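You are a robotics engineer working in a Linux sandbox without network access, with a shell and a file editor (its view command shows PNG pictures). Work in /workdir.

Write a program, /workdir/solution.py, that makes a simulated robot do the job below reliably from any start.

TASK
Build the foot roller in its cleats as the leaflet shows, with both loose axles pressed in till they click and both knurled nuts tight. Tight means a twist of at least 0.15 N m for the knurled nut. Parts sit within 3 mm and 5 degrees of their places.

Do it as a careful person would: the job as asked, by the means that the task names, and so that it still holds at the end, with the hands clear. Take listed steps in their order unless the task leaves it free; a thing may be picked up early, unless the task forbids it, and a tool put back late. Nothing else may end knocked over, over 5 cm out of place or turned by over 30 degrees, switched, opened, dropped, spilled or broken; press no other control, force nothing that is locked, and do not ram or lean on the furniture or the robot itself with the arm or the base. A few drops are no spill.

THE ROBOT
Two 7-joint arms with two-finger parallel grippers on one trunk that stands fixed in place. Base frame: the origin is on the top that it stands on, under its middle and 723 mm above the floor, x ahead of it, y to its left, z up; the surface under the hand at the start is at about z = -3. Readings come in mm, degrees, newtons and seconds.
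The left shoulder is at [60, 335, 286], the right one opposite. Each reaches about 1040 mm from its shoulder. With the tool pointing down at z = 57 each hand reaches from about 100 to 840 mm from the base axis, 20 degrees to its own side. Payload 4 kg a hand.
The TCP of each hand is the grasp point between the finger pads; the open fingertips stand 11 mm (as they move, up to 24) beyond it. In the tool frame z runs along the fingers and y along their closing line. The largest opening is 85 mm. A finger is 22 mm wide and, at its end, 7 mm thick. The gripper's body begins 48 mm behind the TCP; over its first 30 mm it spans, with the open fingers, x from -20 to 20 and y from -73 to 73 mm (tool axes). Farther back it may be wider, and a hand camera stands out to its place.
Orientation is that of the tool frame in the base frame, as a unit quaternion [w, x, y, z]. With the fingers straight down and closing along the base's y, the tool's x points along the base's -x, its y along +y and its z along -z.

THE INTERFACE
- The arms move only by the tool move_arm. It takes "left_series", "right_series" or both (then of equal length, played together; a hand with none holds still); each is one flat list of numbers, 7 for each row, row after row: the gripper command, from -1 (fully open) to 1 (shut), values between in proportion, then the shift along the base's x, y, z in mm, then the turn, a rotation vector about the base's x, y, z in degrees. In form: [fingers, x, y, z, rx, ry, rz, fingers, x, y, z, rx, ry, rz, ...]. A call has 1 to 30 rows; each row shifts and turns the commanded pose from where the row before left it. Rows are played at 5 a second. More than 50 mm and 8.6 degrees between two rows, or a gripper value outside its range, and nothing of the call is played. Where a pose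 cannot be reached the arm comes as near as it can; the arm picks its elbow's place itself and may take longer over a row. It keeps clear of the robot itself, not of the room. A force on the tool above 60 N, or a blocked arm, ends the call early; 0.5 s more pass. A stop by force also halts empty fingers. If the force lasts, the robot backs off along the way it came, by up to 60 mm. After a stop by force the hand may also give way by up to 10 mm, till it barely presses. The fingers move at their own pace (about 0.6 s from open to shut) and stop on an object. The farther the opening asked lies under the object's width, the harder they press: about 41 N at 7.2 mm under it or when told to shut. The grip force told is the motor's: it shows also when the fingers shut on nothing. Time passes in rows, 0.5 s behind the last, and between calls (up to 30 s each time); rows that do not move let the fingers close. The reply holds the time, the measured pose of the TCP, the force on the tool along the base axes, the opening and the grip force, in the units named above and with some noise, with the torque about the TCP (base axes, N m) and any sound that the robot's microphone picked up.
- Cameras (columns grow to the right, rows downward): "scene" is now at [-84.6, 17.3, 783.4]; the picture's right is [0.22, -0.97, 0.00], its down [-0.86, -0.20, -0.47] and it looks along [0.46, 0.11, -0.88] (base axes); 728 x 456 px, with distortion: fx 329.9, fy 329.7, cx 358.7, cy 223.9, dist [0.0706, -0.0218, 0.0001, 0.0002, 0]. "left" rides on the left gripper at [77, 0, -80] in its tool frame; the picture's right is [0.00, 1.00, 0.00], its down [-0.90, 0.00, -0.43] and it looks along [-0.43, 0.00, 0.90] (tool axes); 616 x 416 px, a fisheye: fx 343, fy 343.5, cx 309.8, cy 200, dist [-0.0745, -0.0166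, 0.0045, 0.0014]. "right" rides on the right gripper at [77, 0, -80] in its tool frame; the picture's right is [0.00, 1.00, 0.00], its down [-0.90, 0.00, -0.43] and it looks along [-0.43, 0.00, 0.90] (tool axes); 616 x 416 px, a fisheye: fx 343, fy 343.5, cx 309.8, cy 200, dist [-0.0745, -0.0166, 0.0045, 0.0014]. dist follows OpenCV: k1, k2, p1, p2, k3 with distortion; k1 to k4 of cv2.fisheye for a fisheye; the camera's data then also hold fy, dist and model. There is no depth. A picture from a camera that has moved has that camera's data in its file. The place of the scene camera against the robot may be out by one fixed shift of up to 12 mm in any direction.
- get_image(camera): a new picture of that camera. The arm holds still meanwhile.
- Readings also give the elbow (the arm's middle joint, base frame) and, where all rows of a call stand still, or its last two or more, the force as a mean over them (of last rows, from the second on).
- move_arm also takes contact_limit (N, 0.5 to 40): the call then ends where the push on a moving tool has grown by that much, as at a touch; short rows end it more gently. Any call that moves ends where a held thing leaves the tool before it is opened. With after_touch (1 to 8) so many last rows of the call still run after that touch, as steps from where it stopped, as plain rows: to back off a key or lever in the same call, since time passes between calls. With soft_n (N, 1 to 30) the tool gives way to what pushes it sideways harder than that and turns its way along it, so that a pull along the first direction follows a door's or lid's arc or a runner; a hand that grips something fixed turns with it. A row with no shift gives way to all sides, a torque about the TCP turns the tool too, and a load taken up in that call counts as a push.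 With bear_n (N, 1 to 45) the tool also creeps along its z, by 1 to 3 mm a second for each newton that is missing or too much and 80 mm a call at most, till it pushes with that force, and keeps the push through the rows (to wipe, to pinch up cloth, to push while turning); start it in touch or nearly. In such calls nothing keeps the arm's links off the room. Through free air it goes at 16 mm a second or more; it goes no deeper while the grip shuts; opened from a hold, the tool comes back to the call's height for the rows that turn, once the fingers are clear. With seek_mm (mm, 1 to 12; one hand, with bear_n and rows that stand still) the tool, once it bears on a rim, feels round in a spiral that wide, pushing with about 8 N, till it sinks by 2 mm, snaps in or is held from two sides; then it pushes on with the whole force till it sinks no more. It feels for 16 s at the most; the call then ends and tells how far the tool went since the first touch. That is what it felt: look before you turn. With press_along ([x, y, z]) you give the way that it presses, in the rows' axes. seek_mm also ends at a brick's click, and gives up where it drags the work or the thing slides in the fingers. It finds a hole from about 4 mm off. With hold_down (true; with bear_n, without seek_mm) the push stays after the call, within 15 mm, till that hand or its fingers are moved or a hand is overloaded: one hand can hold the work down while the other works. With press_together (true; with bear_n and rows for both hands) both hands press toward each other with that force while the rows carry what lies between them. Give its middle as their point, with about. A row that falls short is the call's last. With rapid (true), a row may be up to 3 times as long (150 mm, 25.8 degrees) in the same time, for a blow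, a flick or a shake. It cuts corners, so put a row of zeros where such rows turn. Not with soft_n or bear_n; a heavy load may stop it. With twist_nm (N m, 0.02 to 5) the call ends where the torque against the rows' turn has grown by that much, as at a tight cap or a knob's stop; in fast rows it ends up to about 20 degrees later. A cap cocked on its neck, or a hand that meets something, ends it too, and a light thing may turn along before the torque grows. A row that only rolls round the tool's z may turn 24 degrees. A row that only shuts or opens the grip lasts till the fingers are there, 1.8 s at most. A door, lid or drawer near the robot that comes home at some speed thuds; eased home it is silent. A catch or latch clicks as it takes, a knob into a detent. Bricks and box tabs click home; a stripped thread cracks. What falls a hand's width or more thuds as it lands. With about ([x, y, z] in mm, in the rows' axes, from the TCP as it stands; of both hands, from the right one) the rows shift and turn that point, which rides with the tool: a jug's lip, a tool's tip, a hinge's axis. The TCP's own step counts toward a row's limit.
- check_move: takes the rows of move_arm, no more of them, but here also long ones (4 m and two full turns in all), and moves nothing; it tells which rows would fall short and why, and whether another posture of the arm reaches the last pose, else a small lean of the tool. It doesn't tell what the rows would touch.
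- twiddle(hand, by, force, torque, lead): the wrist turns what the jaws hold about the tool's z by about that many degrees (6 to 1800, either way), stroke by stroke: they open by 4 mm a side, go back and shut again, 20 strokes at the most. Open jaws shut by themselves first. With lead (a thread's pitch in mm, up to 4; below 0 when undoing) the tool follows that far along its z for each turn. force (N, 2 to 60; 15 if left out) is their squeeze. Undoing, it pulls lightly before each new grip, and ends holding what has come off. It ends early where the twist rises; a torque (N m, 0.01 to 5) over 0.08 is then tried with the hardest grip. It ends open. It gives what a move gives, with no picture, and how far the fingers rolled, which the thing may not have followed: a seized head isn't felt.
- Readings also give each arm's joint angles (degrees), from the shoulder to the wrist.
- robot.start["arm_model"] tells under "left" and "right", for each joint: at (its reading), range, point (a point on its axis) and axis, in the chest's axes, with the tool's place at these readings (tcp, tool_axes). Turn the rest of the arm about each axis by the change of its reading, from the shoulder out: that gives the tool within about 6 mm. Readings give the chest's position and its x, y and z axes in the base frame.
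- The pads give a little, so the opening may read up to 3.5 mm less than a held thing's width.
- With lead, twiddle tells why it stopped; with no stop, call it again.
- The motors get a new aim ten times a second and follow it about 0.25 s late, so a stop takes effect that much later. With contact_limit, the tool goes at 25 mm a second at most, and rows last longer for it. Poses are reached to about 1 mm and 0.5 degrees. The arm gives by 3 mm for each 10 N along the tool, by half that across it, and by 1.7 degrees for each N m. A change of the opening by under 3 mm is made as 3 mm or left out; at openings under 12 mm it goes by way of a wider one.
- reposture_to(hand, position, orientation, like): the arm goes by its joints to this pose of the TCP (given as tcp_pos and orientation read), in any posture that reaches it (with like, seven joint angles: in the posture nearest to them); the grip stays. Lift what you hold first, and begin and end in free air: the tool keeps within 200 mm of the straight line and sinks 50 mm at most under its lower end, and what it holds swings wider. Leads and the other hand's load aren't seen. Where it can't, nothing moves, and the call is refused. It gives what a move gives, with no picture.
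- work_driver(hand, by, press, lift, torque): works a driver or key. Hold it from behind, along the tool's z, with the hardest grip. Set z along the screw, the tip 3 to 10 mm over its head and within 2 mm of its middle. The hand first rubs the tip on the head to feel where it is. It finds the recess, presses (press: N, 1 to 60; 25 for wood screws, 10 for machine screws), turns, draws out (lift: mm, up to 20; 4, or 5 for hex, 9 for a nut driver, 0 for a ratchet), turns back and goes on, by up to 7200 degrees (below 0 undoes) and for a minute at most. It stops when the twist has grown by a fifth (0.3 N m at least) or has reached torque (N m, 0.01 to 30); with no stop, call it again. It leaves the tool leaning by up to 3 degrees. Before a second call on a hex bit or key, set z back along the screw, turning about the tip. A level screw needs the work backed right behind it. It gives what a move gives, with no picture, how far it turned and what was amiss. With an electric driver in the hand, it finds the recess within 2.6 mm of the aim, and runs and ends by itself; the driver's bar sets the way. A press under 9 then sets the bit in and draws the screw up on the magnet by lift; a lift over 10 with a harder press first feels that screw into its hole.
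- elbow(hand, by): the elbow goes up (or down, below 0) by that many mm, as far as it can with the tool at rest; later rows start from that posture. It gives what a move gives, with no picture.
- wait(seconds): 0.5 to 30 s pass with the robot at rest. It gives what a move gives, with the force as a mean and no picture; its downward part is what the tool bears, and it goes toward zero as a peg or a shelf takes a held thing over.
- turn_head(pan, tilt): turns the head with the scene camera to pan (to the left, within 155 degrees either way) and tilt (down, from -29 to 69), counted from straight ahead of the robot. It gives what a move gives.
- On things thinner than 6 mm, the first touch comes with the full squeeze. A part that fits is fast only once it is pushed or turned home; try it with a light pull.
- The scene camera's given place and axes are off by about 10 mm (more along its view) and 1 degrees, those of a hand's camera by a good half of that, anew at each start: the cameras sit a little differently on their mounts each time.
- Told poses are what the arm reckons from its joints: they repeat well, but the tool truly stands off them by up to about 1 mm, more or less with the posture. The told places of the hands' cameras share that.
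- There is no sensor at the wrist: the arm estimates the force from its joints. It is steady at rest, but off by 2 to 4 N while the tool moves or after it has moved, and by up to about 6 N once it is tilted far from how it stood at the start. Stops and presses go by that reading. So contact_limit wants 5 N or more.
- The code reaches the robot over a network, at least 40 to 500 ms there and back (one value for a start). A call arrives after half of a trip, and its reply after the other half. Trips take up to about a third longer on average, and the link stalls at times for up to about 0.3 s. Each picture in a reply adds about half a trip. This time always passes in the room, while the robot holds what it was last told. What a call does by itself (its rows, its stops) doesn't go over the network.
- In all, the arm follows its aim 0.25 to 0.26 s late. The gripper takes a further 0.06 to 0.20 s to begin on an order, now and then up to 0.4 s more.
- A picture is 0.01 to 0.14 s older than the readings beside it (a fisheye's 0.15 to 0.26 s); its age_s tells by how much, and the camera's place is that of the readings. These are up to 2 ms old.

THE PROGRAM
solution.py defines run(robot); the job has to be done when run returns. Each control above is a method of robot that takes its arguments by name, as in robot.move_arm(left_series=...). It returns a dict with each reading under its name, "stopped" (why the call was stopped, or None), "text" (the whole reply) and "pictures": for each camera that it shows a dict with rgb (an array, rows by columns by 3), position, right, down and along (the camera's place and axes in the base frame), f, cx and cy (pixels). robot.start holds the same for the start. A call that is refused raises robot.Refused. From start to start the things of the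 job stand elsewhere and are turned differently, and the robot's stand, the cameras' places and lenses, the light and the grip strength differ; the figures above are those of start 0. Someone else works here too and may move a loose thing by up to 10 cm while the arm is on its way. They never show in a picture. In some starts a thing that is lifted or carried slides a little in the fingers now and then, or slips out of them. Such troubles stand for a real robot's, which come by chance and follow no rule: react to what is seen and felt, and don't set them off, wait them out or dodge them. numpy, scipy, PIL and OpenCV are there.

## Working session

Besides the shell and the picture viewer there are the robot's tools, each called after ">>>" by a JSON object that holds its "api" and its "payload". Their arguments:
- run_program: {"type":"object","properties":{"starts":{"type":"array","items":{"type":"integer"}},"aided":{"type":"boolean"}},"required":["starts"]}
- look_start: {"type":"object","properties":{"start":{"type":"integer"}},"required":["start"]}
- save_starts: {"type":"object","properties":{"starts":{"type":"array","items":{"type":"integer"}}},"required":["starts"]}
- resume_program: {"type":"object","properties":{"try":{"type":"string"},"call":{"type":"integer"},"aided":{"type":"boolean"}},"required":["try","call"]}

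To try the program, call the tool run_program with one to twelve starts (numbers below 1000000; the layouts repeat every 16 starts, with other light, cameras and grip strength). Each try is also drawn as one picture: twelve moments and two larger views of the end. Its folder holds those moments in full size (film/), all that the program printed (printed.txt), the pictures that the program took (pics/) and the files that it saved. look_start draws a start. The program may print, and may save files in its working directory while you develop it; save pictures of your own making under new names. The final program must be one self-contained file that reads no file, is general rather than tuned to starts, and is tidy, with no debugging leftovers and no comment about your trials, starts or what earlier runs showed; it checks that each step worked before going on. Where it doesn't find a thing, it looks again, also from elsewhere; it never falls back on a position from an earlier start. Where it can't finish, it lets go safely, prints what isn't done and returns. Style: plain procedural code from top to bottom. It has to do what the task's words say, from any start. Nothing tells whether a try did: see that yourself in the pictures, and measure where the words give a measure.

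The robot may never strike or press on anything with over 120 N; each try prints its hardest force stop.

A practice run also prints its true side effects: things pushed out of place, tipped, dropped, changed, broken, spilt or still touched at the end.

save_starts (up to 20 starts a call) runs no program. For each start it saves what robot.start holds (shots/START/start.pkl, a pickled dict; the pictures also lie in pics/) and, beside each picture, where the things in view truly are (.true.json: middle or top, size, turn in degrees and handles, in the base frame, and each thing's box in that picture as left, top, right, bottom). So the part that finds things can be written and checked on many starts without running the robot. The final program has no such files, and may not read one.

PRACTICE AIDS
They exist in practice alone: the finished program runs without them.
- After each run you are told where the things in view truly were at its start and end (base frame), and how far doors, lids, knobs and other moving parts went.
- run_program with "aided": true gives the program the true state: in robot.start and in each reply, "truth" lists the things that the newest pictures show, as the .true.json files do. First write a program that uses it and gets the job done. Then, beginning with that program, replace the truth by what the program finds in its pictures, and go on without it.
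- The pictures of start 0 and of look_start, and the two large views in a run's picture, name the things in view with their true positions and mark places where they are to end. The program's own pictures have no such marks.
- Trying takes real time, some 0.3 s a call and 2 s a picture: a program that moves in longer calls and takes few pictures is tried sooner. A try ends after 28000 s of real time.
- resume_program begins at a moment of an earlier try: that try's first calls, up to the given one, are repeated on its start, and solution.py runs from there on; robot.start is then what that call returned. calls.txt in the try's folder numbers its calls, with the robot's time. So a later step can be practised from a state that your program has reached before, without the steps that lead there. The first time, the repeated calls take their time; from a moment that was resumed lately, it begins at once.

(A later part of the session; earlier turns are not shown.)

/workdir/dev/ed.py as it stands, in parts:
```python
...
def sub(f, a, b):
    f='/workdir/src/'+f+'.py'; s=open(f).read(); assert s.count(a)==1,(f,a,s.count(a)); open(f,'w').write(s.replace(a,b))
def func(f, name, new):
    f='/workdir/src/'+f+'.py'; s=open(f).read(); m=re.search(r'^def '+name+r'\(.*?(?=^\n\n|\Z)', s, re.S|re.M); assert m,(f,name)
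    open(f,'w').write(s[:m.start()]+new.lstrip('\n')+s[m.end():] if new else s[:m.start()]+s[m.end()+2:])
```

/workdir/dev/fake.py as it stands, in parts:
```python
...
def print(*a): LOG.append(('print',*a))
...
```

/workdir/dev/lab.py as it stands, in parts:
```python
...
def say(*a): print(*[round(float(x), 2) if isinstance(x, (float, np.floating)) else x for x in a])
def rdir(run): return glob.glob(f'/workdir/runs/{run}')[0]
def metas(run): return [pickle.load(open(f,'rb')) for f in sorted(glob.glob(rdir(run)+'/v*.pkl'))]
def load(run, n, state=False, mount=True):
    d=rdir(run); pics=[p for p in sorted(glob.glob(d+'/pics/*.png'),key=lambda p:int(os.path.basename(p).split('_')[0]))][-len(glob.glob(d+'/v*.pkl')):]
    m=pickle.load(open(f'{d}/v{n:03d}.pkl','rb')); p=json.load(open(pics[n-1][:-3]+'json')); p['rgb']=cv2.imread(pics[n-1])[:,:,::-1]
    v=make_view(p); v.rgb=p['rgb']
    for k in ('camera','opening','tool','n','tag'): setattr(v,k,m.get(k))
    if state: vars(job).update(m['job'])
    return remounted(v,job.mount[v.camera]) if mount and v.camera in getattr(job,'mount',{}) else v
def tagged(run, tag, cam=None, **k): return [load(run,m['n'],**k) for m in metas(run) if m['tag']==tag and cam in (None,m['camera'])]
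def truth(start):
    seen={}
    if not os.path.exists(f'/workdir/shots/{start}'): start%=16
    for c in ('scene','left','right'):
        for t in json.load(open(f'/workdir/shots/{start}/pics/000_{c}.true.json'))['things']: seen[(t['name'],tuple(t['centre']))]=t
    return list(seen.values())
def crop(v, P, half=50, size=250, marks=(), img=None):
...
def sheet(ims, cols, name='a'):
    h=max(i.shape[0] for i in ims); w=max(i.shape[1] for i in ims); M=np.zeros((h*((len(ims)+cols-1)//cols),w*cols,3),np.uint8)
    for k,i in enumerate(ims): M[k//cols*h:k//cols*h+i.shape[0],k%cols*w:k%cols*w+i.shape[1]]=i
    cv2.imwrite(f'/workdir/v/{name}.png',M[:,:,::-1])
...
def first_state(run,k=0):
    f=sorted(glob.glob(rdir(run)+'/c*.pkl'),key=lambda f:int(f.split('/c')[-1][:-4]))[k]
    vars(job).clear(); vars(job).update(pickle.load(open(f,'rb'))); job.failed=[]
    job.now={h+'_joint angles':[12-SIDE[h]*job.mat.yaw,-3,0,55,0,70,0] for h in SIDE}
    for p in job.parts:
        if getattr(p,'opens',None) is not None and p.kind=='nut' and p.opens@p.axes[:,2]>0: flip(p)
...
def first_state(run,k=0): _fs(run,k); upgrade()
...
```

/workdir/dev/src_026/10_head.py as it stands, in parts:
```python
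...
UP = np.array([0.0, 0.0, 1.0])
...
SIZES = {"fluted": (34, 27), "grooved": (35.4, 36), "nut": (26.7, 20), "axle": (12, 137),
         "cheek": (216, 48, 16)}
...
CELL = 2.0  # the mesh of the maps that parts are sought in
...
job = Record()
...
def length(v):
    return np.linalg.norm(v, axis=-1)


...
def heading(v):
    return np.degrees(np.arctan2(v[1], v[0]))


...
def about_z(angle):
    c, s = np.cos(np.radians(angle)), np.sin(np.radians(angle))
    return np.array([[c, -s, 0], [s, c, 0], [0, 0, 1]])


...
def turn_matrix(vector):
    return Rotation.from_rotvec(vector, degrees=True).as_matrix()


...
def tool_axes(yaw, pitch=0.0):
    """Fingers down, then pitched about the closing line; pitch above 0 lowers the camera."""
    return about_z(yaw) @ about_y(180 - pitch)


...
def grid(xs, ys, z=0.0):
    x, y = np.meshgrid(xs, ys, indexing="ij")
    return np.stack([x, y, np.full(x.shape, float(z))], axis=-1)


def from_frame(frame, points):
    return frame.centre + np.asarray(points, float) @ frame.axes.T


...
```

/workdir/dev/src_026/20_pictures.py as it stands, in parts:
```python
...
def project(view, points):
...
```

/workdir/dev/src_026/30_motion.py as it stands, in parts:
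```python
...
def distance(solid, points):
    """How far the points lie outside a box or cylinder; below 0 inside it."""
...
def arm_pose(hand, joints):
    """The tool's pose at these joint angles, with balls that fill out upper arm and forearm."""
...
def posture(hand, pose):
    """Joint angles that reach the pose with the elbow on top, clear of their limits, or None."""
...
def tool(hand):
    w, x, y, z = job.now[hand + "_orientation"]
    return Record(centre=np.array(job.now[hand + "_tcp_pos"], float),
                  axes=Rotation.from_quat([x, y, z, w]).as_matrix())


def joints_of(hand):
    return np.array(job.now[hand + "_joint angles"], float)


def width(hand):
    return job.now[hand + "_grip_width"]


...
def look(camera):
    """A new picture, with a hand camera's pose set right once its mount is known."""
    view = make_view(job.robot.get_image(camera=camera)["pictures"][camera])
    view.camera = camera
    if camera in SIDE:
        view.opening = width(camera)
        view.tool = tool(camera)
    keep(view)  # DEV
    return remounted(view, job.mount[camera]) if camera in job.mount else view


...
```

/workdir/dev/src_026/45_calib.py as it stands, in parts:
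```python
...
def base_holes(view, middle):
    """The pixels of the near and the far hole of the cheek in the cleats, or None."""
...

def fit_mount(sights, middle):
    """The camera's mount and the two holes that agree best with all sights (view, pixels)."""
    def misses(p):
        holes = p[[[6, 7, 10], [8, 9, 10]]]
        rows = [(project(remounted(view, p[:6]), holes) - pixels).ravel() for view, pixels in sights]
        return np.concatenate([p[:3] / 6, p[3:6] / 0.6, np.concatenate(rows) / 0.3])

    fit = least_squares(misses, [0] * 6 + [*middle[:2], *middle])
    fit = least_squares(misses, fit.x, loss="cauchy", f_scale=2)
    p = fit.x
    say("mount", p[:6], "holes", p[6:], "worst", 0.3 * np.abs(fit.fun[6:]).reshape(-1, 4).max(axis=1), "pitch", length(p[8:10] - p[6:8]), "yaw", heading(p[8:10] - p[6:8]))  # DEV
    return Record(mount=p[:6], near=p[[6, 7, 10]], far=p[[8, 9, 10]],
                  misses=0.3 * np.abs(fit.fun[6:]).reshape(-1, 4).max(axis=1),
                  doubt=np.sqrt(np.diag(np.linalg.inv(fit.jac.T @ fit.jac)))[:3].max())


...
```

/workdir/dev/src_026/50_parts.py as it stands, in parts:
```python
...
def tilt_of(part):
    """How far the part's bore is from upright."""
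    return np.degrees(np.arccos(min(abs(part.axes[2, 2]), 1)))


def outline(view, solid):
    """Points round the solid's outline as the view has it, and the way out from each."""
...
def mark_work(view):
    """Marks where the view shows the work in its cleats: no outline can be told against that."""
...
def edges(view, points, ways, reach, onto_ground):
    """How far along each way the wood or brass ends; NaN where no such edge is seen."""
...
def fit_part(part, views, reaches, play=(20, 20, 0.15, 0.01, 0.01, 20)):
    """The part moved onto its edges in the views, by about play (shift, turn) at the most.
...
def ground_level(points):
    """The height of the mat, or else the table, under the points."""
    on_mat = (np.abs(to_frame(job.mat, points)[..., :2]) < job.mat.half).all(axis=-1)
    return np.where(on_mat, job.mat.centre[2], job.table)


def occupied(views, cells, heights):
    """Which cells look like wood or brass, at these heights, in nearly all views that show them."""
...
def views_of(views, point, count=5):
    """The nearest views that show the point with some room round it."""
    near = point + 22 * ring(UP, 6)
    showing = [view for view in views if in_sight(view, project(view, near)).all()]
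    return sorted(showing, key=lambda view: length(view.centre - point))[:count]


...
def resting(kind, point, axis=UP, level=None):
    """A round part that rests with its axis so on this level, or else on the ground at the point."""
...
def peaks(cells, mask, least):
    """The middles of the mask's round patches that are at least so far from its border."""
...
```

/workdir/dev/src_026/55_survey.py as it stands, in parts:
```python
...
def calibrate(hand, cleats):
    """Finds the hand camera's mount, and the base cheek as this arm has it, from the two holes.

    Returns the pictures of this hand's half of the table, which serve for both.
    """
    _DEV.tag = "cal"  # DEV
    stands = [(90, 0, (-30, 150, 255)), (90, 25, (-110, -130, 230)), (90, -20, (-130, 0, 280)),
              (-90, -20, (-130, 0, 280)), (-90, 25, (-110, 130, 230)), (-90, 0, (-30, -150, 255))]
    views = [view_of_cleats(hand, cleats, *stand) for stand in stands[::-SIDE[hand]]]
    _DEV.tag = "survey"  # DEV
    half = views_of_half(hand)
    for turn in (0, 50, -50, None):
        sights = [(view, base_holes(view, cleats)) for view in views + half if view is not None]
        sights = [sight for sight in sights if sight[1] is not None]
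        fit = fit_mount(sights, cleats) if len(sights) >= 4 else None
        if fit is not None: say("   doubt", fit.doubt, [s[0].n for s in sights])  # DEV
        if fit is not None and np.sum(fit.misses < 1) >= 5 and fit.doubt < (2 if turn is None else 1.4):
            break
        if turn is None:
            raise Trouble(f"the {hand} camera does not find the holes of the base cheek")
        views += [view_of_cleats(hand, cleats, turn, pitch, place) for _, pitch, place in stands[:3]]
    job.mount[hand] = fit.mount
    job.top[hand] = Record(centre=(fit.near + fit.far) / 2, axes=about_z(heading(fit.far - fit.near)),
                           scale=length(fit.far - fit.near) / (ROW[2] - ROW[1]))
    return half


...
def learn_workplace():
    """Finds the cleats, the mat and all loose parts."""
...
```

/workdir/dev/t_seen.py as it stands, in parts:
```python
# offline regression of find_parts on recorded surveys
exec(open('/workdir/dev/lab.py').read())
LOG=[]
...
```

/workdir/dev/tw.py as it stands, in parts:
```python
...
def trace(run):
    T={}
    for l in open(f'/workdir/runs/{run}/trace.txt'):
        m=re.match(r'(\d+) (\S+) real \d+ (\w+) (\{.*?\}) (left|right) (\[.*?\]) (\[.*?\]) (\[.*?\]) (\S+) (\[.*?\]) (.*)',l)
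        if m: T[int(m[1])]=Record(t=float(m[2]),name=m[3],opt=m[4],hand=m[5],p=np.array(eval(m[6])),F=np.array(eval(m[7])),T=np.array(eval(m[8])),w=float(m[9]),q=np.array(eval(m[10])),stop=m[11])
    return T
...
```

```bash
cd /workdir && cat > /tmp/e.py <<'EOF'
exec(open('/workdir/dev/ed.py').read())
sub('30_motion','''        view.opening = width(camera)
        view.tool = tool(camera)
''','''        view.tool, view.joints, view.opening = tool(camera), joints_of(camera), width(camera)
''')
func('30_motion','remounted','''
def drift(hand, joints, errors):
    """The tool's true shift and turn against its reading, if the five middle joints are out by so much."""
    told, true = arm_pose(hand, joints), arm_pose(hand, joints + [0, *errors, 0])
    return Record(shift=true.centre - told.centre, turn=true.axes @ told.axes.T)


def remounted(view, mount):
    """The view set right by the mount: the camera's shift and turn in its own axes, and the joints' errors."""
    turn = drift(view.camera, view.joints, mount[6:]).turn
    centre = view.tool.centre + turn @ (from_frame(view, mount[:3]) - view.tool.centre)
    return Record(**{**vars(view), "centre": centre, "axes": turn @ view.axes @ turn_matrix(mount[3:6])})
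''')
func('45_calib','fit_mount','''
def fit_mount(hand, sights, middle):
    """The camera's mount and the two holes that agree best with all sights (view, pixels).

    The holes are where the arm reckons them to be when it works on them.
    """
    working = posture(hand, Record(centre=middle + 90 * UP, axes=tool_axes(job.mat.yaw + 180)))
    working = sights[0][0].joints if working is None else working

    def misses(p):
        mount, errors = p[:11], p[6:11]
        holes = p[[[11, 12, 15], [13, 14, 15]]] + drift(hand, working, errors).shift
        rows = [project(remounted(view, mount), holes - drift(hand, view.joints, errors).shift) - pixels
                for view, pixels in sights]
        return np.concatenate([p[:3] / 6, p[3:6] / 0.6, errors / 0.08, np.ravel(rows) / 0.3])

    fit = least_squares(misses, [0] * 11 + [*middle[:2], *middle], x_scale="jac")
    fit = least_squares(misses, fit.x, x_scale="jac", loss="cauchy", f_scale=2)
    p = fit.x
    say("mount", p[:11], "holes", p[11:], "worst", 0.3 * np.abs(fit.fun[11:]).reshape(-1, 4).max(axis=1), "pitch", length(p[13:15] - p[11:13]), "yaw", heading(p[13:15] - p[11:13]))  # DEV
    return Record(mount=p[:11], near=p[[11, 12, 15]], far=p[[13, 14, 15]],
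                  misses=0.3 * np.abs(fit.fun[11:]).reshape(-1, 4).max(axis=1),
                  doubt=np.sqrt(np.diag(np.linalg.inv(fit.jac.T @ fit.jac)))[:3].max())
''')
sub('55_survey','fit_mount(sights, cleats)','fit_mount(hand, sights, cleats)')
sub('55_survey','(2 if turn is None else 1.4)','(2.3 if turn is None else 1.6)')
s=open('/workdir/dev/lab.py').read()
s=s.replace('''    if state: vars(job).update(m['job'])
    return remounted(v,job.mount[v.camera]) if''','''    if state: vars(job).update(m['job'])
    v.joints=view_joints(run)[n-1]
    return remounted(v,np.r_[job.mount[v.camera],np.zeros(5)][:11]) if''')
s=s.replace('def load(','''import functools
@functools.lru_cache(None)
def view_joints(run):
    J=[];last={}
    for l in open(rdir(run)+'/trace.txt'):
        m=re.search(r"\\} (left|right) \\[.*\\] [\\d.]+ (\\[[^\\]]*\\]) ",l)
        if 'get_image' in l:
            c=re.search(r"'camera': '(\\w+)'",l).group(1); J.append(last.get(c))
        elif m: last[m.group(1)]=np.array(eval(m.group(2)))
    return J
def load(''',1)
open('/workdir/dev/lab.py','w').write(s)
EOF
python3 /tmp/e.py && cat dev/t_seen.py; cat src/50_parts.py
```

```text
# offline regression of find_parts on recorded surveys
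exec(open('/workdir/dev/lab.py').read())
LOG=[]
def say(*a): LOG.append(a)
for run in (sys.argv[2:] or RUNS)[int(sys.argv[1]) if sys.argv[1]!='a' else 0::1 if sys.argv[1]=='a' else 2]:
    for k,(tag,V,T) in enumerate(surveys(run)):
        if k>3 and run!='020_start13': break
        LOG.clear(); t0=time.time(); P=find_parts(V(),job.mat.centre,job.mat.half+200); out=[]
        for p in P: p.match=getattr(p,'match',1)
        out+=[f'CHEEK tilt {tilt_of(p):.1f}' for p in P if p.kind=='cheek' and tilt_of(p)>0.01]
        for a in LOG:
            if 0: h=a[1]; out.append(f'split {np.sum(h<a[2])}/{np.sum(h>a[2])} gap {h[h>a[2]].min()-h[h<a[2]].max():.2f}')
        for kind in SIZES:
            n=sum(p.kind==kind for p in P); m=sum(s.kind==kind for s in job.steps)
            if n!=m: out.append(f'COUNT {kind} {n}/{m}')
        for t in T:
            kk=[w for w in t['name'].split() if w in SIZES]; b=to_frame(job.base,t['centre'])
            if not kk or (abs(b[1])<5 and abs(b[0])<90) or not P: continue
            kk=kk[0]; p=min(P,key=lambda p:length(p.centre-t['centre'])); e=length(p.centre-t['centre']); p.checked=e<25
            if e>3 or p.kind!=kk or abs(tilt_of(p)-min(t['tilt'],180-t['tilt']))>8: out.append(f"{kk}@{b.round()} tilt {t['tilt']}: "+(f'{p.kind} e={e:.0f} m={p.match:.2f} tilt={tilt_of(p):.0f}' if e<25 else 'missed'))
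        for p in P:
            if (p.match<0.4 and p.kind!='axle') or (8<tilt_of(p)<80 and not getattr(p,'checked',0)) or (p.kind=='nut' and (tilt_of(p)>8 or p.axes[2,2]<0)): out.append(f'({p.kind}@{to_frame(job.base,p.centre).round()} m={p.match:.2f} t={angle_between(p.axes[:,2],UP):.0f} y={heading(p.axes[:,2]):.0f})')
        if out: print(run[4:],tag,'; '.join(out).replace('. ',' ').replace('  ',' '),flush=True)
# ------------------------------------------------------------------ finding the parts

def make_part(kind, centre, axis=UP):
    """A part of this job's size. The axis points to its top; for a cheek it runs along its length."""
    size = np.array(SIZES[kind]) * job.scale
    part = (box(centre, about_z(heading(axis)), size / 2) if kind == "cheek"
            else cylinder(centre, unit(axis), size[0] / 2, size[1]))
    part.kind, part.identity, part.doubtful = kind, object(), False
    return part


def count_of(kind, things):
    return sum(thing.kind == kind for thing in things)


def tilt_of(part):
    """How far the part's bore is from upright."""
    return np.degrees(np.arccos(min(abs(part.axes[2, 2]), 1)))


def outline(view, solid):
    """Points round the solid's outline as the view has it, and the way out from each."""
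    if len(solid.half) == 2:
        narrower, shorter = TAPERS.get(solid.kind, (0, 0))
        local = np.vstack([radius * ring(UP, 30) + end * half * UP for end in (-1, 1)
                           for radius, half in (solid.half - [narrower, 0], solid.half - [0, shorter])])
    else:
        local = solid.half * [(x, y, z) for x in (-1, 1) for y in (-1, 1) for z in (-1, 1)]
    corners = from_frame(solid, local)
    sight, toward = unit(solid.centre - view.centre), corners - view.centre
    flat = toward @ np.column_stack(across(sight)) / (toward @ sight)[:, None]
    loop = corners[cv2.convexHull(flat.astype(np.float32), returnPoints=False).ravel()]
    sides = np.roll(loop, -1, axis=0) - loop
    ends = np.cumsum(length(sides))
    at = np.arange(0.5, ends[-1], np.sqrt(ends[-1]) / 4.5)
    side = np.searchsorted(ends, at)
    points = loop[side] + sides[side] - unit(sides[side]) * (ends[side] - at)[:, None]
    out = unit(np.cross(sides[side], points - view.centre))
    return points, out * np.sign(np.sum(out * (points - solid.centre), axis=1))[:, None]


def bore_rims(view, part):
    """Points round the mouths of the part's bores that face the view, and the way in from each."""
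    normal = part.axes[:, 2] * np.sign(part.axes[:, 2] @ (view.centre - part.centre))
    places = ROW * job.scale if part.kind == "cheek" else [0.0]
    spokes = np.tile(ring(normal, 20), (len(places), 1))
    mouths = part.centre + part.half[-1] * normal + np.outer(np.repeat(places, 20), part.axes[:, 0])
    points = mouths + BORES[part.kind] / 2 * job.scale * spokes
    inward = unit(np.cross(np.cross(normal, spokes), points - view.centre))
    facing = unit(view.centre - mouths) @ normal > 0.5
    return points[facing], (inward * -np.sign(np.sum(inward * spokes, axis=1))[:, None])[facing]


def mark_work(view):
    """Marks where the view shows the work in its cleats: no outline can be told against that."""
    view.work = np.zeros(view.red.shape, np.float32)
    for solid in job.fixed:
        points, out = outline(view, solid)
        cv2.fillPoly(view.work, [project(view, points + 2 * out).round().astype(np.int32)], 1)
    return view


def in_the_open(view, points):
    """Which points are in sight, neither in line with the work nor down behind the mat's edge."""
    pixels, level = project(view, points), job.mat.centre[2]
    behind = (points[..., 2] < level - 4) & (ground_level(on_level(view, pixels, level)) > job.table)
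    return in_sight(view, pixels) & (sample(view.work, pixels) < 0.5) & ~behind


def edges(view, points, ways, reach, onto_ground):
    """How far along each way the wood or brass ends; NaN where no such edge is seen."""
    steps = np.arange(-reach - 3, reach + 3, 0.25)
    pixels = project(view, points[:, None] + steps[:, None] * ways[:, None])
    per_pixel = 1 / np.mean(length(pixels[:, 1] - pixels[:, 0]))
    fall = -ndimage.gaussian_filter1d(sample(view.tint, pixels), 0.7 * per_pixel, axis=1, order=1)
    fall *= per_pixel * (np.abs(steps) <= reach) * in_sight(view, pixels)
    if onto_ground:
        warmth = sample(view.warmth, pixels)
        inner, outer = (np.roll(warmth, int(round(by * per_pixel)), axis=1) for by in (2, -2.5))
        fall *= (inner > outer + 0.12) & (outer < 0.1 + 0.12 * inner)
    return np.where(fall.max(axis=1) > 1.5, steps[np.argmax(fall, axis=1)], np.nan)


def fit_part(part, views, reaches, play=(20, 20, 0.15, 0.01, 0.01, 20)):
    """The part moved onto its edges in the views, by about play (shift, turn) at the most.

    The result's "match" is the share of its edges in sight that the pictures bear out.
    """
    fitted = Record(**vars(part))
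    give = np.array([*play[:3], *np.radians(play[3:]), 0.5])
    total = np.zeros(7)
    fitted.match = 0.0
    for reach in reaches:
        rows, offsets = [], []
        for view in views:
            traces = [(*outline(view, fitted), True)]
            if part.kind in BORES and reach <= 3:
                traces.append((*bore_rims(view, fitted), False))
            for points, ways, onto_ground in traces:
                if len(points):
                    seen = in_the_open(view, points)
                    offsets.append(edges(view, points, ways, reach, onto_ground)[seen])
                    rows.append(np.column_stack([ways, np.cross(points - fitted.centre, ways),
                                                 np.ones(len(ways))])[seen])
        rows, offsets = np.vstack(rows), np.concatenate(offsets)
        expected, found = len(offsets), ~np.isnan(offsets)
        if found.sum() < 12:
            fitted.match = 0.0
            break
        rows, offsets, step = rows[found], offsets[found], np.zeros(7)
        for tolerance in reach * np.array([1, 0.5, 0.3]):
            weighted = rows.T / (1 + ((offsets - rows @ step) / tolerance) ** 2)
            step = np.linalg.solve(weighted @ rows + np.diag(give**-2), weighted @ offsets - total / give**2)
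        total[:6] += step[:6]
        fitted.centre = fitted.centre + step[:3]
        fitted.axes = turn_matrix(np.degrees(step[3:6])) @ fitted.axes
        fitted.match = np.sum(np.abs(offsets - rows @ step) < 0.7) / expected * (abs(step[6]) < 1.2)
        fitted.grow = step[6]  # DEV
    return fitted


def ground_level(points):
    """The height of the mat, or else the table, under the points."""
    on_mat = (np.abs(to_frame(job.mat, points)[..., :2]) < job.mat.half).all(axis=-1)
    return np.where(on_mat, job.mat.centre[2], job.table)


def occupied(views, cells, heights):
    """Which cells look like wood or brass, at these heights, in nearly all views that show them."""
    seen, warm = np.zeros((2, *cells.shape[:-1]))
    for height in heights:
        points = cells + height * UP
        for view in views:
            pixels = project(view, points)
            shown = in_sight(view, pixels) & (unit(view.centre - points)[..., 2] > 0.6)
            seen += shown
            warm[shown] += sample(view.warmth, pixels[shown]) > 0.16
    return (warm >= 2 * len(heights)) & (warm > 0.79 * seen) & (distance(job.leaflet, cells) > 0)


def views_of(views, point, count=5):
    """The nearest views that show the point with some room round it."""
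    near = point + 22 * ring(UP, 6)
    showing = [view for view in views if in_sight(view, project(view, near)).all()]
    return sorted(showing, key=lambda view: length(view.centre - point))[:count]


def hue(views, point):
    """How yellow (above 0) or red the thing at the point is, against the bare table."""
    hues = []
    for view in views:
        spokes = ring(unit(point - view.centre), 12)
        own = project(view, point + np.vstack([5 * spokes, 9 * spokes]))
        near = point + np.vstack([radius * ring(UP, 16) for radius in (35, 50)])
        bare = sample(view.warmth, project(view, near)) < 0.15
        if bare.any():
            ground = sample(view.greenness, project(view, near)) - 0.12 * (ground_level(near) > job.table)
            hues.append(np.median((sample(view.greenness, own) - np.median(ground[bare]))
                                  / np.maximum(sample(view.warmth, own), 0.2)))
    return np.median(hues) if hues else 0.0


def resting(kind, point, axis=UP, level=None):
    """A round part that rests with its axis so on this level, or else on the ground at the point."""
    part = make_part(kind, point, axis)
    slant = np.radians(tilt_of(part))
    height = part.half @ [np.sin(slant), np.cos(slant)]
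    part.centre = np.array([*point[:2], height + (ground_level(point) if level is None else level)])
    return part


def settled(part):
    """The part set squarely on the ground, if it seems to stand or lie nearly so."""
    if part.kind != "cheek":
        square = part.axes[:, 2] * (UP if tilt_of(part) < 45 else 1 - UP)
        return part if 8 < tilt_of(part) < 82 else resting(part.kind, part.centre, square)
    flat = make_part("cheek", [*part.centre[:2], ground_level(part.centre) + part.half[2]], part.axes[:, 0])
    ends = part.centre[2] + np.array([-1, 1]) * part.half[0] * part.axes[2, 0]
    return flat if tilt_of(part) < 10 and np.abs(ends - flat.centre[2]).max() < 5 else part


def ways_to_rest(kind, point):
    """A part at this point standing on end, lying on its side, and tipped off any step beside it."""
    spokes = ring(UP, 12) @ job.mat.axes.T
    ways = []
    for level in set(ground_level(point + 10 * spokes)):
        axes = [UP, *spokes[:6]]
        raised = ~clear_of([mat_solid()] + job.fixed, [*point[:2], level + 5] + 30 * spokes, 0)
        if raised.any():
            off = -unit(spokes[raised].sum(axis=0))
            axes += [UP + np.tan(np.radians(tilt)) * off for tilt in (26, 36, 46, -56)]
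        ways += [resting(kind, point, axis, level) for axis in axes]
    return ways


def red_limit(hues):
    """The hue that parts the red, fluted rollers from the pale parts: each are about half of all."""
    middle = np.sort(hues)[len(hues) // 4:len(hues) - len(hues) // 4]
    widest = np.argmax(np.diff(middle))
    return middle[widest:widest + 2].mean()


def likelihood(part):
    """A fitted part's match; a little more if it stands upright, and less if it reaches into the mat."""
    sunk = max(-2 - gap(part_balls(part), [mat_solid()]), 0)
    return part.match + 0.04 * (tilt_of(part) < 8) - 0.04 * sunk


def round_part_at(views, point):
    """The roller or nut that best explains the views at this place, however it lies; or None.

    It is "doubtful" unless it clearly stands upright.
    """
    views = views_of(views, point)
    kinds = {"fluted"} if hue(views, point) < job.red_limit else {"grooved", "nut"}
    kinds &= {step.kind for step in job.steps}
    if len(views) < 2 or not kinds:
        return None
    tried = [fit_part(part, views, (8, 5, 3, 2)) for kind in kinds for part in ways_to_rest(kind, point)]
    best = max(tried, key=likelihood)
    best.doubtful = any(tilt_of(part) > 8 and likelihood(part) > likelihood(best) - 0.16 for part in tried)
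    return best


def flip(part):
    part.axes = part.axes @ about_y(180)


def hole_at_top(views, nut):
    """Whether the end that is taken for the nut's top is the one that is dark in the middle."""
    votes = []
    for view in views_of(views, nut.centre, 8):
        facing = unit(view.centre - nut.centre) @ nut.axes[:, 2]
        normal = nut.axes[:, 2] * np.sign(facing)
        face = nut.centre + nut.half[1] * normal
        if unit(view.centre - face) @ normal > 0.4:
            middle, rim = (sample(view.green, project(view, face + radius * ring(normal, 12)))
                           for radius in (2.2, 8))
            shade = np.percentile(middle, 25) / np.median(rim)
            votes.append(facing * np.clip((0.8 - shade) / 0.15, -1, 2))
    nut.votes = np.array(votes)  # DEV
    return sum(votes) > 0.4


def width_at(view, axle, along):
    """How wide the axle looks at this distance from its middle; NaN where it is out of sight."""
    aside = unit(np.cross(axle.axes[:, 2], view.centre - axle.centre))
    frame = Record(centre=axle.centre, axes=np.column_stack([axle.axes[:, 2], aside, UP]))
    pixels = project(view, from_frame(frame, grid(along + np.arange(-1.5, 2), np.arange(-10, 10.1, 0.25))))
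    profile = sample(view.tint, pixels).mean(axis=0)
    wood = profile > (profile.max() + min(profile[[0, -1]])) / 2
    return 0.25 * wood.sum() if in_sight(view, pixels).all() else np.nan


def blunt_at_top(views, axle):
    """Whether the end that is taken for the axle's top is the blunt one, not the tapered one."""
    end = axle.half[1] - 3
    votes = [width_at(view, axle, end) - width_at(view, axle, -end) for view in views_of(views, axle.centre)]
    axle.votes = np.array(votes)  # DEV
    return np.nansum(np.clip(votes, -1, 1)) > 0


def long_part_in(views, cells, mask, kind):
    """The cheek, or an axle, that lies flat within the mask; or None."""
    span, breadth = np.sort(SIZES[kind])[::-1][:2] * job.scale
    offsets = grid(np.arange(-120, 121, CELL), np.arange(-120, 121, CELL))
    best = (0.6, None, None)
    for yaw in range(0, 180, 3):
        along, aside = np.abs(offsets @ about_z(yaw)).transpose(2, 0, 1)[:2]
        inside = (along < span / 2) & (aside < breadth / 2 - 1)
        beside = (along < span / 2 + 14) & (aside < breadth / 2 + 14) & ~inside
        shape = (inside / inside.sum() - 0.4 * beside / beside.sum()).astype(np.float32)
        score = cv2.filter2D(mask.astype(np.float32), -1, shape, borderType=cv2.BORDER_CONSTANT)
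        if score.max() > best[0]:
            best = (score.max(), cells[score > score.max() - 1e-4][0], yaw + job.mat.yaw)
    _, centre, yaw = best
    if centre is None or len(views_of(views, centre)) < 2:
        return None
    part = fit_part(make_part(kind, centre, about_z(yaw)[:, 0]), views_of(views, centre), (8, 6, 4, 3, 2),
                    (20, 20, 20, 30, 30, 30))
    if part.match < 0.35:
        return None
    say("   long", kind, part.centre, part.axes[2], part.match)  # DEV
    return settled(part) if kind == "cheek" else part


def peaks(cells, mask, least):
    """The middles of the mask's round patches that are at least so far from its border."""
    depth = ndimage.gaussian_filter(ndimage.distance_transform_edt(mask), 1) * CELL
    found = []
    while depth.max() > least and len(found) < 40:
        found.append(cells.reshape(-1, 3)[np.argmax(depth)])
        depth[length(cells[..., :2] - found[-1][:2]) < depth.max() + 11] = 0
    return found


def clear_of(solids, cells, margin):
    mask = np.ones(cells.shape[:-1], bool)
    for solid in solids:
        mask &= distance(solid, cells) > margin
    return mask


def standing_axles(views, cells):
    """The axles that stand in their sockets. A socket is noted as a fixed thing."""
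    axles = []
    mask = occupied(views, cells, (40, 65, 90, 115)) & (distance(job.base, cells) > 15)
    for point in peaks(cells, mask, 2.2):
        near = views_of(views, point + 70 * UP)
        if len(near) >= 2:
            axle = fit_part(resting("axle", point), near, (5, 3, 2))
            if axle.match > 0.27 and clear_of(axles, axle.centre, 15):
                axles.append(axle)
                foot = axle.centre - axle.half[1] * UP
                if clear_of(job.sockets, foot, 3):
                    job.sockets.append(post(foot, 16.5 * job.scale, 25))
    return axles


def find_parts(views, middle, half):
    """All loose parts within a rectangle that is set square to the mat."""
    cells = from_frame(Record(centre=middle, axes=job.mat.axes),
                       grid(np.arange(-half[0], half[0], CELL), np.arange(-half[1], half[1], CELL)))
    cells[..., 2] = ground_level(cells)
    views = [mark_work(view) for view in views]
    parts = standing_axles(views, cells)
    mask = ndimage.binary_closing(occupied(views, cells, [7]), iterations=4)
    cells += 7 * UP
    mask &= clear_of(job.fixed + job.sockets, cells, 4)
    for kind in ("cheek", "axle"):
        part = long_part_in(views, cells, mask, kind)
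        if part is not None:
            parts.append(part)
            mask &= distance(part, cells * [1, 1, 0] + part.centre * UP) > 4
    points = peaks(cells, mask, 6.5)
    if len(points) > 11 and len(job.steps) == len(leaflet_steps()):
        job.red_limit = red_limit([hue(views_of(views, point), point) for point in points])
        say("   hues", np.sort([hue(views_of(views, point), point) for point in points]), job.red_limit)  # DEV
    found = filter(None, (round_part_at(views, point) for point in points))
    for part in sorted(found, key=lambda part: -part.match):
        spare = count_of(part.kind, parts) >= count_of(part.kind, job.steps)
        if part.match > (0.45 if spare else 0.25) and clear_of(parts + job.fixed, part.centre, 6):
            part.hue = hue(views_of(views, part.centre), part.centre)  # DEV
            parts.append(part)
        else: say("   poor", part.kind, part.centre, "match", part.match, "grow", getattr(part, "grow", 0), "tilt", tilt_of(part))  # DEV
    for part in parts:
        if ((part.kind == "nut" and hole_at_top(views, part))
                or (part.kind == "axle" and tilt_of(part) > 8 and blunt_at_top(views, part))):
            flip(part)
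    for part in parts: say("   seen", part.kind, part.centre, "match", getattr(part, "match", ""), "grow", getattr(part, "grow", ""), "hue", getattr(part, "hue", ""), "tilt", tilt_of(part), part.axes[:, 2] if part.kind in ONE_WAY_UP else "", getattr(part, "votes", ""))  # DEV
    return parts
```

```bash
cd /workdir && cat > dev/t_learn.py <<'EOF'
# offline: recalibrate from recorded views, and find the parts
exec(open('/workdir/dev/lab.py').read())
def say(*a): pass
runs=[os.path.basename(d) for d in sorted(glob.glob('/workdir/runs/02[246]_*')) if os.path.exists(d+'/v024.pkl')]
for run in sys.argv[2:] or runs[int(sys.argv[1])::2]:
    first_state(run); M=metas(run); old=job.parts; oldbase=job.base; cl=job.top['right'].centre.copy(); start=int(run.split('start')[1])
    def find_workplace(): return job.base.centre.copy()
    def calibrate(hand,cleats):
        V=[load(run,m['n'],mount=False) for m in M if m['camera']==hand and m['tag'] in('cal','survey')]
        S=[(v,base_holes(v,cl)) for v in V]; S=[s for s in S if s[1] is not None]
        fit=fit_mount(hand,S,cl); job.mount[hand]=fit.mount; job.doubts.append(round(float(fit.doubt),2))
        job.top[hand]=Record(centre=(fit.near+fit.far)/2,axes=about_z(heading(fit.far-fit.near)),scale=length(fit.far-fit.near)/52)
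        return [v for v in V if v.tag=='survey']
    job.doubts=[]; job.sockets=[]; learn_workplace()
    T=[t for t in truth(start) if any(w in SIZES for w in t['name'].split()) and length(np.array(t['centre'])-oldbase.centre)>20] if start<60 else []
    line=run[4:]+f' doubt {job.doubts} dbase {job.base.centre-oldbase.centre}'
    for P in (old,job.parts):
        E=np.array([min((p.centre-t['centre'] for p in P),key=length) for t in T]).reshape(-1,3); E=E[length(E)<15]
        line+=f" | n {len(P)} match {np.mean([p.match for p in P if p.kind in('fluted','grooved','nut')]):.2f} axles {np.array([p.match for p in P if p.kind=='axle'])}"
        if len(E): line+=f" xy {np.sqrt((E[:,:2]**2).sum(1).mean()):.1f} z {E[:,2].mean():.1f}"
    print(line,flush=True)
EOF
(python3 dev/t_learn.py 0 > /tmp/l0.txt 2>&1 & python3 dev/t_learn.py 1 > /tmp/l1.txt 2>&1; wait); cat /tmp/l0.txt /tmp/l1.txt
```

```text
start12 doubt [0.96, 1.02] dbase [ 0.01  0.08 -0.06] | n 19 match 0.59 axles [0.47 0.46] xy 0.7 z -0.3 | n 19 match 0.69 axles [0.48 0.47] xy 0.6 z -0.3
start23 doubt [1.03, 0.81] dbase [ 0.01 -0.18  0.84] | n 19 match 0.56 axles [0.34 0.48] xy 1.4 z -0.6 | n 19 match 0.66 axles [0.51 0.43] xy 1.3 z 0.7
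start26 doubt [1.23, 0.73] dbase [ 0.04  0.03 -0.38] | n 19 match 0.62 axles [0.55 0.56] xy 1.0 z -0.6 | n 19 match 0.75 axles [0.52 0.54] xy 0.7 z -0.5
start29 doubt [1.08, 0.95] dbase [0.04 0.04 0.29] | n 19 match 0.61 axles [0.46 0.37] xy 0.9 z -0.0 | n 19 match 0.70 axles [0.45 0.48] xy 0.8 z 0.3
start31 doubt [1.1, 0.93] dbase [-0.19 -0.01  0.22] | n 19 match 0.56 axles [0.32 0.4 ] xy 1.1 z 0.5 | n 19 match 0.68 axles [0.31 0.4 ] xy 1.0 z 0.8
start33 doubt [0.91, 0.8] dbase [0.07 0.05 0.42] | n 19 match 0.58 axles [0.44 0.4 ] xy 0.8 z -0.2 | n 19 match 0.71 axles [0.39 0.44] xy 0.7 z 0.3
start29 doubt [1.11, 0.97] dbase [ 0.08 -0.01 -0.08] | n 19 match 0.60 axles [0.43 0.35] xy 0.9 z -0.4 | n 19 match 0.71 axles [0.47 0.45] xy 0.6 z -0.5
start61 doubt [1.27, 1.12] dbase [-0.05  0.   -0.38] | n 19 match 0.62 axles [0.48 0.52] | n 19 match 0.74 axles [0.51 0.49]
start63 doubt [1.02, 1.03] dbase [ 0.01 -0.06  0.09] | n 19 match 0.60 axles [0.36 0.41] | n 19 match 0.68 axles [0.41 0.36]
start65 doubt [1.3, 0.79] dbase [-0.05  0.07  0.12] | n 19 match 0.63 axles [0.46 0.43] | n 19 match 0.76 axles [0.44 0.42]
start67 doubt [0.99, 1.06] dbase [ 0.   -0.11 -0.31] | n 19 match 0.63 axles [0.49 0.45] | n 19 match 0.77 axles [0.49 0.45]
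start69 doubt [1.01, 0.89] dbase [-0.05  0.03  0.16] | n 18 match 0.59 axles [0.44 0.48] | n 19 match 0.65 axles [0.43 0.5 ]
start35 doubt [1.37, 1.06] dbase [0.   0.06 0.42] | n 19 match 0.74 axles [0.37 0.41] xy 0.9 z -0.8 | n 19 match 0.77 axles [0.34 0.39] xy 1.0 z -0.3
start37 doubt [1.25, 1.12] dbase [-0.03 -0.05 -0.15] | n 19 match 0.71 axles [0.48 0.47] xy 0.8 z 0.6 | n 19 match 0.72 axles [0.49 0.49] xy 0.6 z 0.3
start39 doubt [0.94, 1.21] dbase [-0.04 -0.08  0.65] | n 19 match 0.75 axles [0.45 0.48] xy 0.7 z -0.1 | n 19 match 0.74 axles [0.46 0.49] xy 0.6 z 0.5
start41 doubt [0.78, 0.9] dbase [0.39 0.62 1.84] | n 19 match 0.55 axles [0.42] xy 1.7 z -1.5 | n 18 match 0.69 axles [0.38] xy 1.2 z 0.3
start18 doubt [1.08, 0.98] dbase [ 0.06  0.13 -0.53] | n 19 match 0.63 axles [0.45 0.35] xy 0.7 z 0.2 | n 19 match 0.71 axles [0.36 0.29] xy 0.7 z -0.3
start25 doubt [1.19, 0.86] dbase [ 0.1  -0.08 -0.09] | n 19 match 0.67 axles [0.37 0.49] xy 0.6 z -0.1 | n 19 match 0.78 axles [0.38 0.5 ] xy 0.6 z -0.2
start28 doubt [1.05, 0.98] dbase [-0.    0.03 -0.06] | n 19 match 0.62 axles [0.52 0.4 ] xy 0.6 z -0.0 | n 19 match 0.68 axles [0.5  0.39] xy 0.6 z 0.0
start30 doubt [0.96, 0.86] dbase [ 0.09  0.03 -0.36] | n 19 match 0.62 axles [0.4  0.47] xy 0.8 z 0.2 | n 19 match 0.75 axles [0.4  0.46] xy 0.7 z -0.0
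start32 doubt [1.18, 1.0] dbase [ 0.01  0.   -0.07] | n 19 match 0.61 axles [0.42 0.51] xy 0.8 z 0.0 | n 19 match 0.71 axles [0.39 0.52] xy 0.8 z 0.1
start34 doubt [1.09, 0.97] dbase [0.09 0.06 0.07] | n 19 match 0.62 axles [0.34 0.5 ] xy 0.8 z -0.1 | n 19 match 0.74 axles [0.34 0.47] xy 0.8 z 0.1
start60 doubt [1.05, 0.96] dbase [ 0.06  0.07 -0.32] | n 19 match 0.60 axles [0.45 0.49] | n 19 match 0.70 axles [0.47 0.49]
start62 doubt [1.16, 1.05] dbase [-0.04  0.01  0.26] | n 19 match 0.61 axles [0.46 0.58] | n 19 match 0.77 axles [0.48 0.57]
start64 doubt [1.45, 0.92] dbase [ 0.04  0.12 -0.19] | n 19 match 0.61 axles [0.37 0.48] | n 19 match 0.73 axles [0.38 0.47]
start66 doubt [1.0, 1.12] dbase [ 0.08  0.34 -0.27] | n 19 match 0.58 axles [0.48 0.41] | n 19 match 0.69 axles [0.41 0.36]
start68 doubt [0.97, 1.01] dbase [-0.   -0.01 -0.24] | n 19 match 0.64 axles [0.36 0.47] | n 19 match 0.76 axles [0.46 0.38]
start70 doubt [0.96, 1.09] dbase [ 0.   -0.01  0.27] | n 19 match 0.61 axles [0.42 0.36] | n 19 match 0.69 axles [0.39 0.28]
start36 doubt [1.02, 0.92] dbase [-0.03  0.03  0.11] | n 19 match 0.71 axles [0.42 0.4 ] xy 0.6 z -0.5 | n 19 match 0.71 axles [0.31 0.38] xy 0.7 z -0.3
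start38 doubt [1.1, 1.24] dbase [ 0.16 -0.03  0.05] | n 19 match 0.68 axles [0.35 0.41] xy 0.9 z 0.4 | n 19 match 0.72 axles [0.43 0.38] xy 0.6 z 0.4
start40 doubt [1.09, 1.42] dbase [-0.    0.13 -0.02] | n 19 match 0.75 axles [0.48 0.53] xy 0.7 z 0.5 | n 19 match 0.76 axles [0.52 0.53] xy 0.6 z 0.5
start42 doubt [1.38, 1.02] dbase [-0.14  0.14  0.26] | n 19 match 0.72 axles [0.44 0.43] xy 0.7 z -0.3 | n 19 match 0.77 axles [0.48 0.45] xy 0.6 z -0.1
```

```bash
cd /workdir && cat > dev/t_axle.py <<'EOF'
exec(open('/workdir/dev/lab.py').read())
def say(*a): pass
ims=[]
for run in sys.argv[1:]:
    first_state(run); M=metas(run); cl=job.top['right'].centre.copy(); start=int(run.split('start')[1])
    def find_workplace(): return job.base.centre.copy()
    def calibrate(hand,cleats):
        V=[load(run,m['n'],mount=False) for m in M if m['camera']==hand and m['tag'] in('cal','survey')]
        S=[(v,base_holes(v,cl)) for v in V]; S=[s for s in S if s[1] is not None]
        fit=fit_mount(hand,S,cl); job.mount[hand]=fit.mount
        job.top[hand]=Record(centre=(fit.near+fit.far)/2,axes=about_z(heading(fit.far-fit.near)),scale=length(fit.far-fit.near)/52)
        return [v for v in V if v.tag=='survey']
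    def find_parts(views,middle,half):
        cells = from_frame(Record(centre=middle, axes=job.mat.axes), grid(np.arange(-half[0], half[0], CELL), np.arange(-half[1], half[1], CELL)))
        cells[..., 2] = ground_level(cells); views = [mark_work(view) for view in views]
        mask = occupied(views, cells, (40, 65, 90, 115)) & (distance(job.base, cells) > 15)
        depth = ndimage.gaussian_filter(ndimage.distance_transform_edt(mask), 1) * CELL
        for point in peaks(cells,mask,0.5):
            near = views_of(views, point + 70 * UP)
            a=fit_part(resting("axle", point), near, (5, 3, 2)); b=fit_part(resting("axle", point), near, (5, 3, 2),(20,20,3,2,2,1))
            print(run,point,'depth %.1f'%depth[length(cells-point)<1][0],[v.n for v in near],'m %.2f g %.2f'%(a.match,a.grow),a.centre,'free m %.2f tilt %.1f'%(b.match,tilt_of(b)),b.centre, [round(fit_part(a,[v],(3,2)).match,2) for v in near])
            if a.match<0.33:
              for v in (near*2)[:5]:
                pts,ways=outline(v,a); e=edges(v,pts,ways,2,True); ok=~np.isnan(e)
                ims.append(crop(v,a.centre,75,330,[(pts[~ok],(255,0,0)),(pts[ok]+e[ok,None]*ways[ok],(0,255,0))]))
    job.sockets=[]; learn_workplace()
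sheet(ims,5)
EOF
python3 dev/t_axle.py 026_start41 024_start70 022_start18 2>&1 | sed 's/np.float64//g'
```

```text
026_start41 [ 425.62 -189.47    5.85] depth 5.3 [25, 15, 26, 22, 7] m 0.17 g 0.50 [ 424.82 -192.89   72.98] free m 0.29 tilt 3.5 [ 424.55 -193.1    71.35] [(0.3), (0.26), (0.55), (0.45), (0.23)]
026_start41 [ 408.7  -257.42    5.85] depth 4.9 [25, 26, 22, 15, 7] m 0.38 g -0.05 [ 409.69 -258.51   72.99] free m 0.40 tilt 0.7 [ 409.94 -258.54   72.96] [(0.46), (0.53), (0.65), (0.35), (0.3)]
026_start41 [ 410.17 -241.37    5.85] depth 2.0 [25, 26, 22, 15, 7] m 0.36 g -0.08 [ 409.18 -256.99   72.98] free m 0.15 tilt 4.8 [ 407.7  -251.95   66.9 ] [(0.46), (0.53), (0.65), (0.33), (0.48)]
026_start41 [ 409.19 -273.91    5.85] depth 1.8 [26, 25, 22, 15] m 0.46 g -0.10 [ 409.5  -258.44   72.99] free m 0.44 tilt 2.4 [ 409.16 -260.37   72.56] [(0.53), (0.46), (0.65), (0.35)]
026_start41 [ 425.13 -172.98    5.85] depth 1.6 [25, 15, 22, 26, 7] m 0.11 g 0.46 [ 426.52 -181.28   72.98] free m 0.27 tilt 4.9 [ 425.31 -180.67   74.4 ] [(0.42), (0.27), (0.42), (0.56), (0.23)]
026_start41 [ 423.72 -207.48    5.85] depth 0.6 [25, 26, 15, 22, 7] m 0.18 g 0.60 [ 424.66 -194.05   72.97] free m 0.19 tilt 1.0 [ 424.3  -194.56   68.32] [(0.41), (0.45), (0.26), (0.46), (0.23)]
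026_start41 [ 423.17 -238.07    5.85] depth 0.5 [25, 26, 22, 15, 7] m 0.08 g -0.11 [ 420.84 -228.32   72.99] free m 0.17 tilt 7.3 [ 420.42 -238.44   73.04] [(0.09), (0.09), (0.36), (0.48), (0.23)]
024_start70 [453.03 -81.9   12.19] depth 5.1 [22, 19, 23, 7] m 0.39 g -0.01 [453.94 -80.87  75.67] free m 0.43 tilt 2.6 [453.82 -82.73  75.26] [(0.36), (0.51), (0.66), (0.33)]
024_start70 [ 443.22 -147.17   12.19] depth 5.1 [22, 23, 19, 7, 8] m 0.28 g 0.05 [ 444.37 -145.89   75.65] free m 0.26 tilt 4.8 [ 443.21 -142.4    75.94] [0.0, (0.46), (0.62), (0.58), (0.58)]
024_start70 [455.71 -64.1   12.19] depth 3.3 [22, 19, 23, 7, 10] m 0.25 g 0.07 [454.12 -75.87  75.63] free m 0.31 tilt 3.2 [453.77 -74.66  72.58] [(0.39), (0.47), (0.66), (0.32), (0.24)]
024_start70 [454.61 -98.32  12.19] depth 3.2 [22, 19, 23, 7] m 0.21 g 0.11 [452.9  -88.08  75.65] free m 0.30 tilt 6.3 [451.31 -95.63  74.57] [(0.08), (0.53), (0.53), (0.36)]
024_start70 [324.84 141.64  12.19] depth 0.8 [20, 8, 7, 9, 21] m 0.03 g 0.19 [324.15 137.91  75.66] free m 0.22 tilt 9.7 [320.6  139.04  74.6 ] [0.0, 0.0, (0.01), 0.0, 0.0]
024_start70 [ 444.8  -163.59   12.19] depth 0.6 [22, 23, 19, 7] m 0.39 g -0.15 [ 443.54 -150.83   75.64] free m 0.37 tilt 2.5 [ 443.04 -154.04   72.67] [0.0, (0.46), (0.62), (0.58)]
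024_start70 [338.39 137.58  12.19] depth 0.5 [20, 8, 7, 9, 21] m 0.04 g -0.24 [341.8  134.8   75.66] free m 0.12 tilt 9.9 [338.96 135.46  72.8 ] [0.0, 0.0, (0.03), 0.0, 0.0]
022_start18 [ 402.64 -288.76    5.38] depth 6.5 [22, 23, 19, 7] m 0.36 g 0.06 [ 402.41 -290.97   73.62] free m 0.39 tilt 1.1 [ 402.06 -292.74   72.44] [(0.18), (0.49), (0.62), (0.56)]
022_start18 [ 413.96 -219.68    5.38] depth 6.4 [22, 19, 23, 7] m 0.29 g 0.21 [ 414.27 -218.67   73.65] free m 0.33 tilt 4.1 [ 413.81 -222.73   72.94] [0.0, (0.46), (0.61), (0.38)]
022_start18 [ 416.87 -201.92    5.38] depth 3.7 [22, 19, 23, 7] m 0.21 g 0.50 [ 415.54 -207.83   73.64] free m 0.29 tilt 3.6 [ 414.65 -211.2    69.82] [(0.14), (0.37), (0.63), (0.22)]
022_start18 [ 403.68 -307.17    5.38] depth 2.9 [22, 23, 19, 7] m 0.40 g -0.03 [ 401.42 -298.09   73.64] free m 0.43 tilt 1.8 [ 401.41 -298.19   68.37] [(0.29), (0.36), (0.65), (0.56)]
022_start18 [ 403.58 -270.67    5.38] depth 1.4 [22, 23, 19, 7, 8] m 0.19 g 0.34 [ 402.83 -284.96   73.63] free m 0.24 tilt 2.3 [ 402.35 -283.58   68.8 ] [0.0, (0.47), (0.61), (0.56), (0.48)]
```

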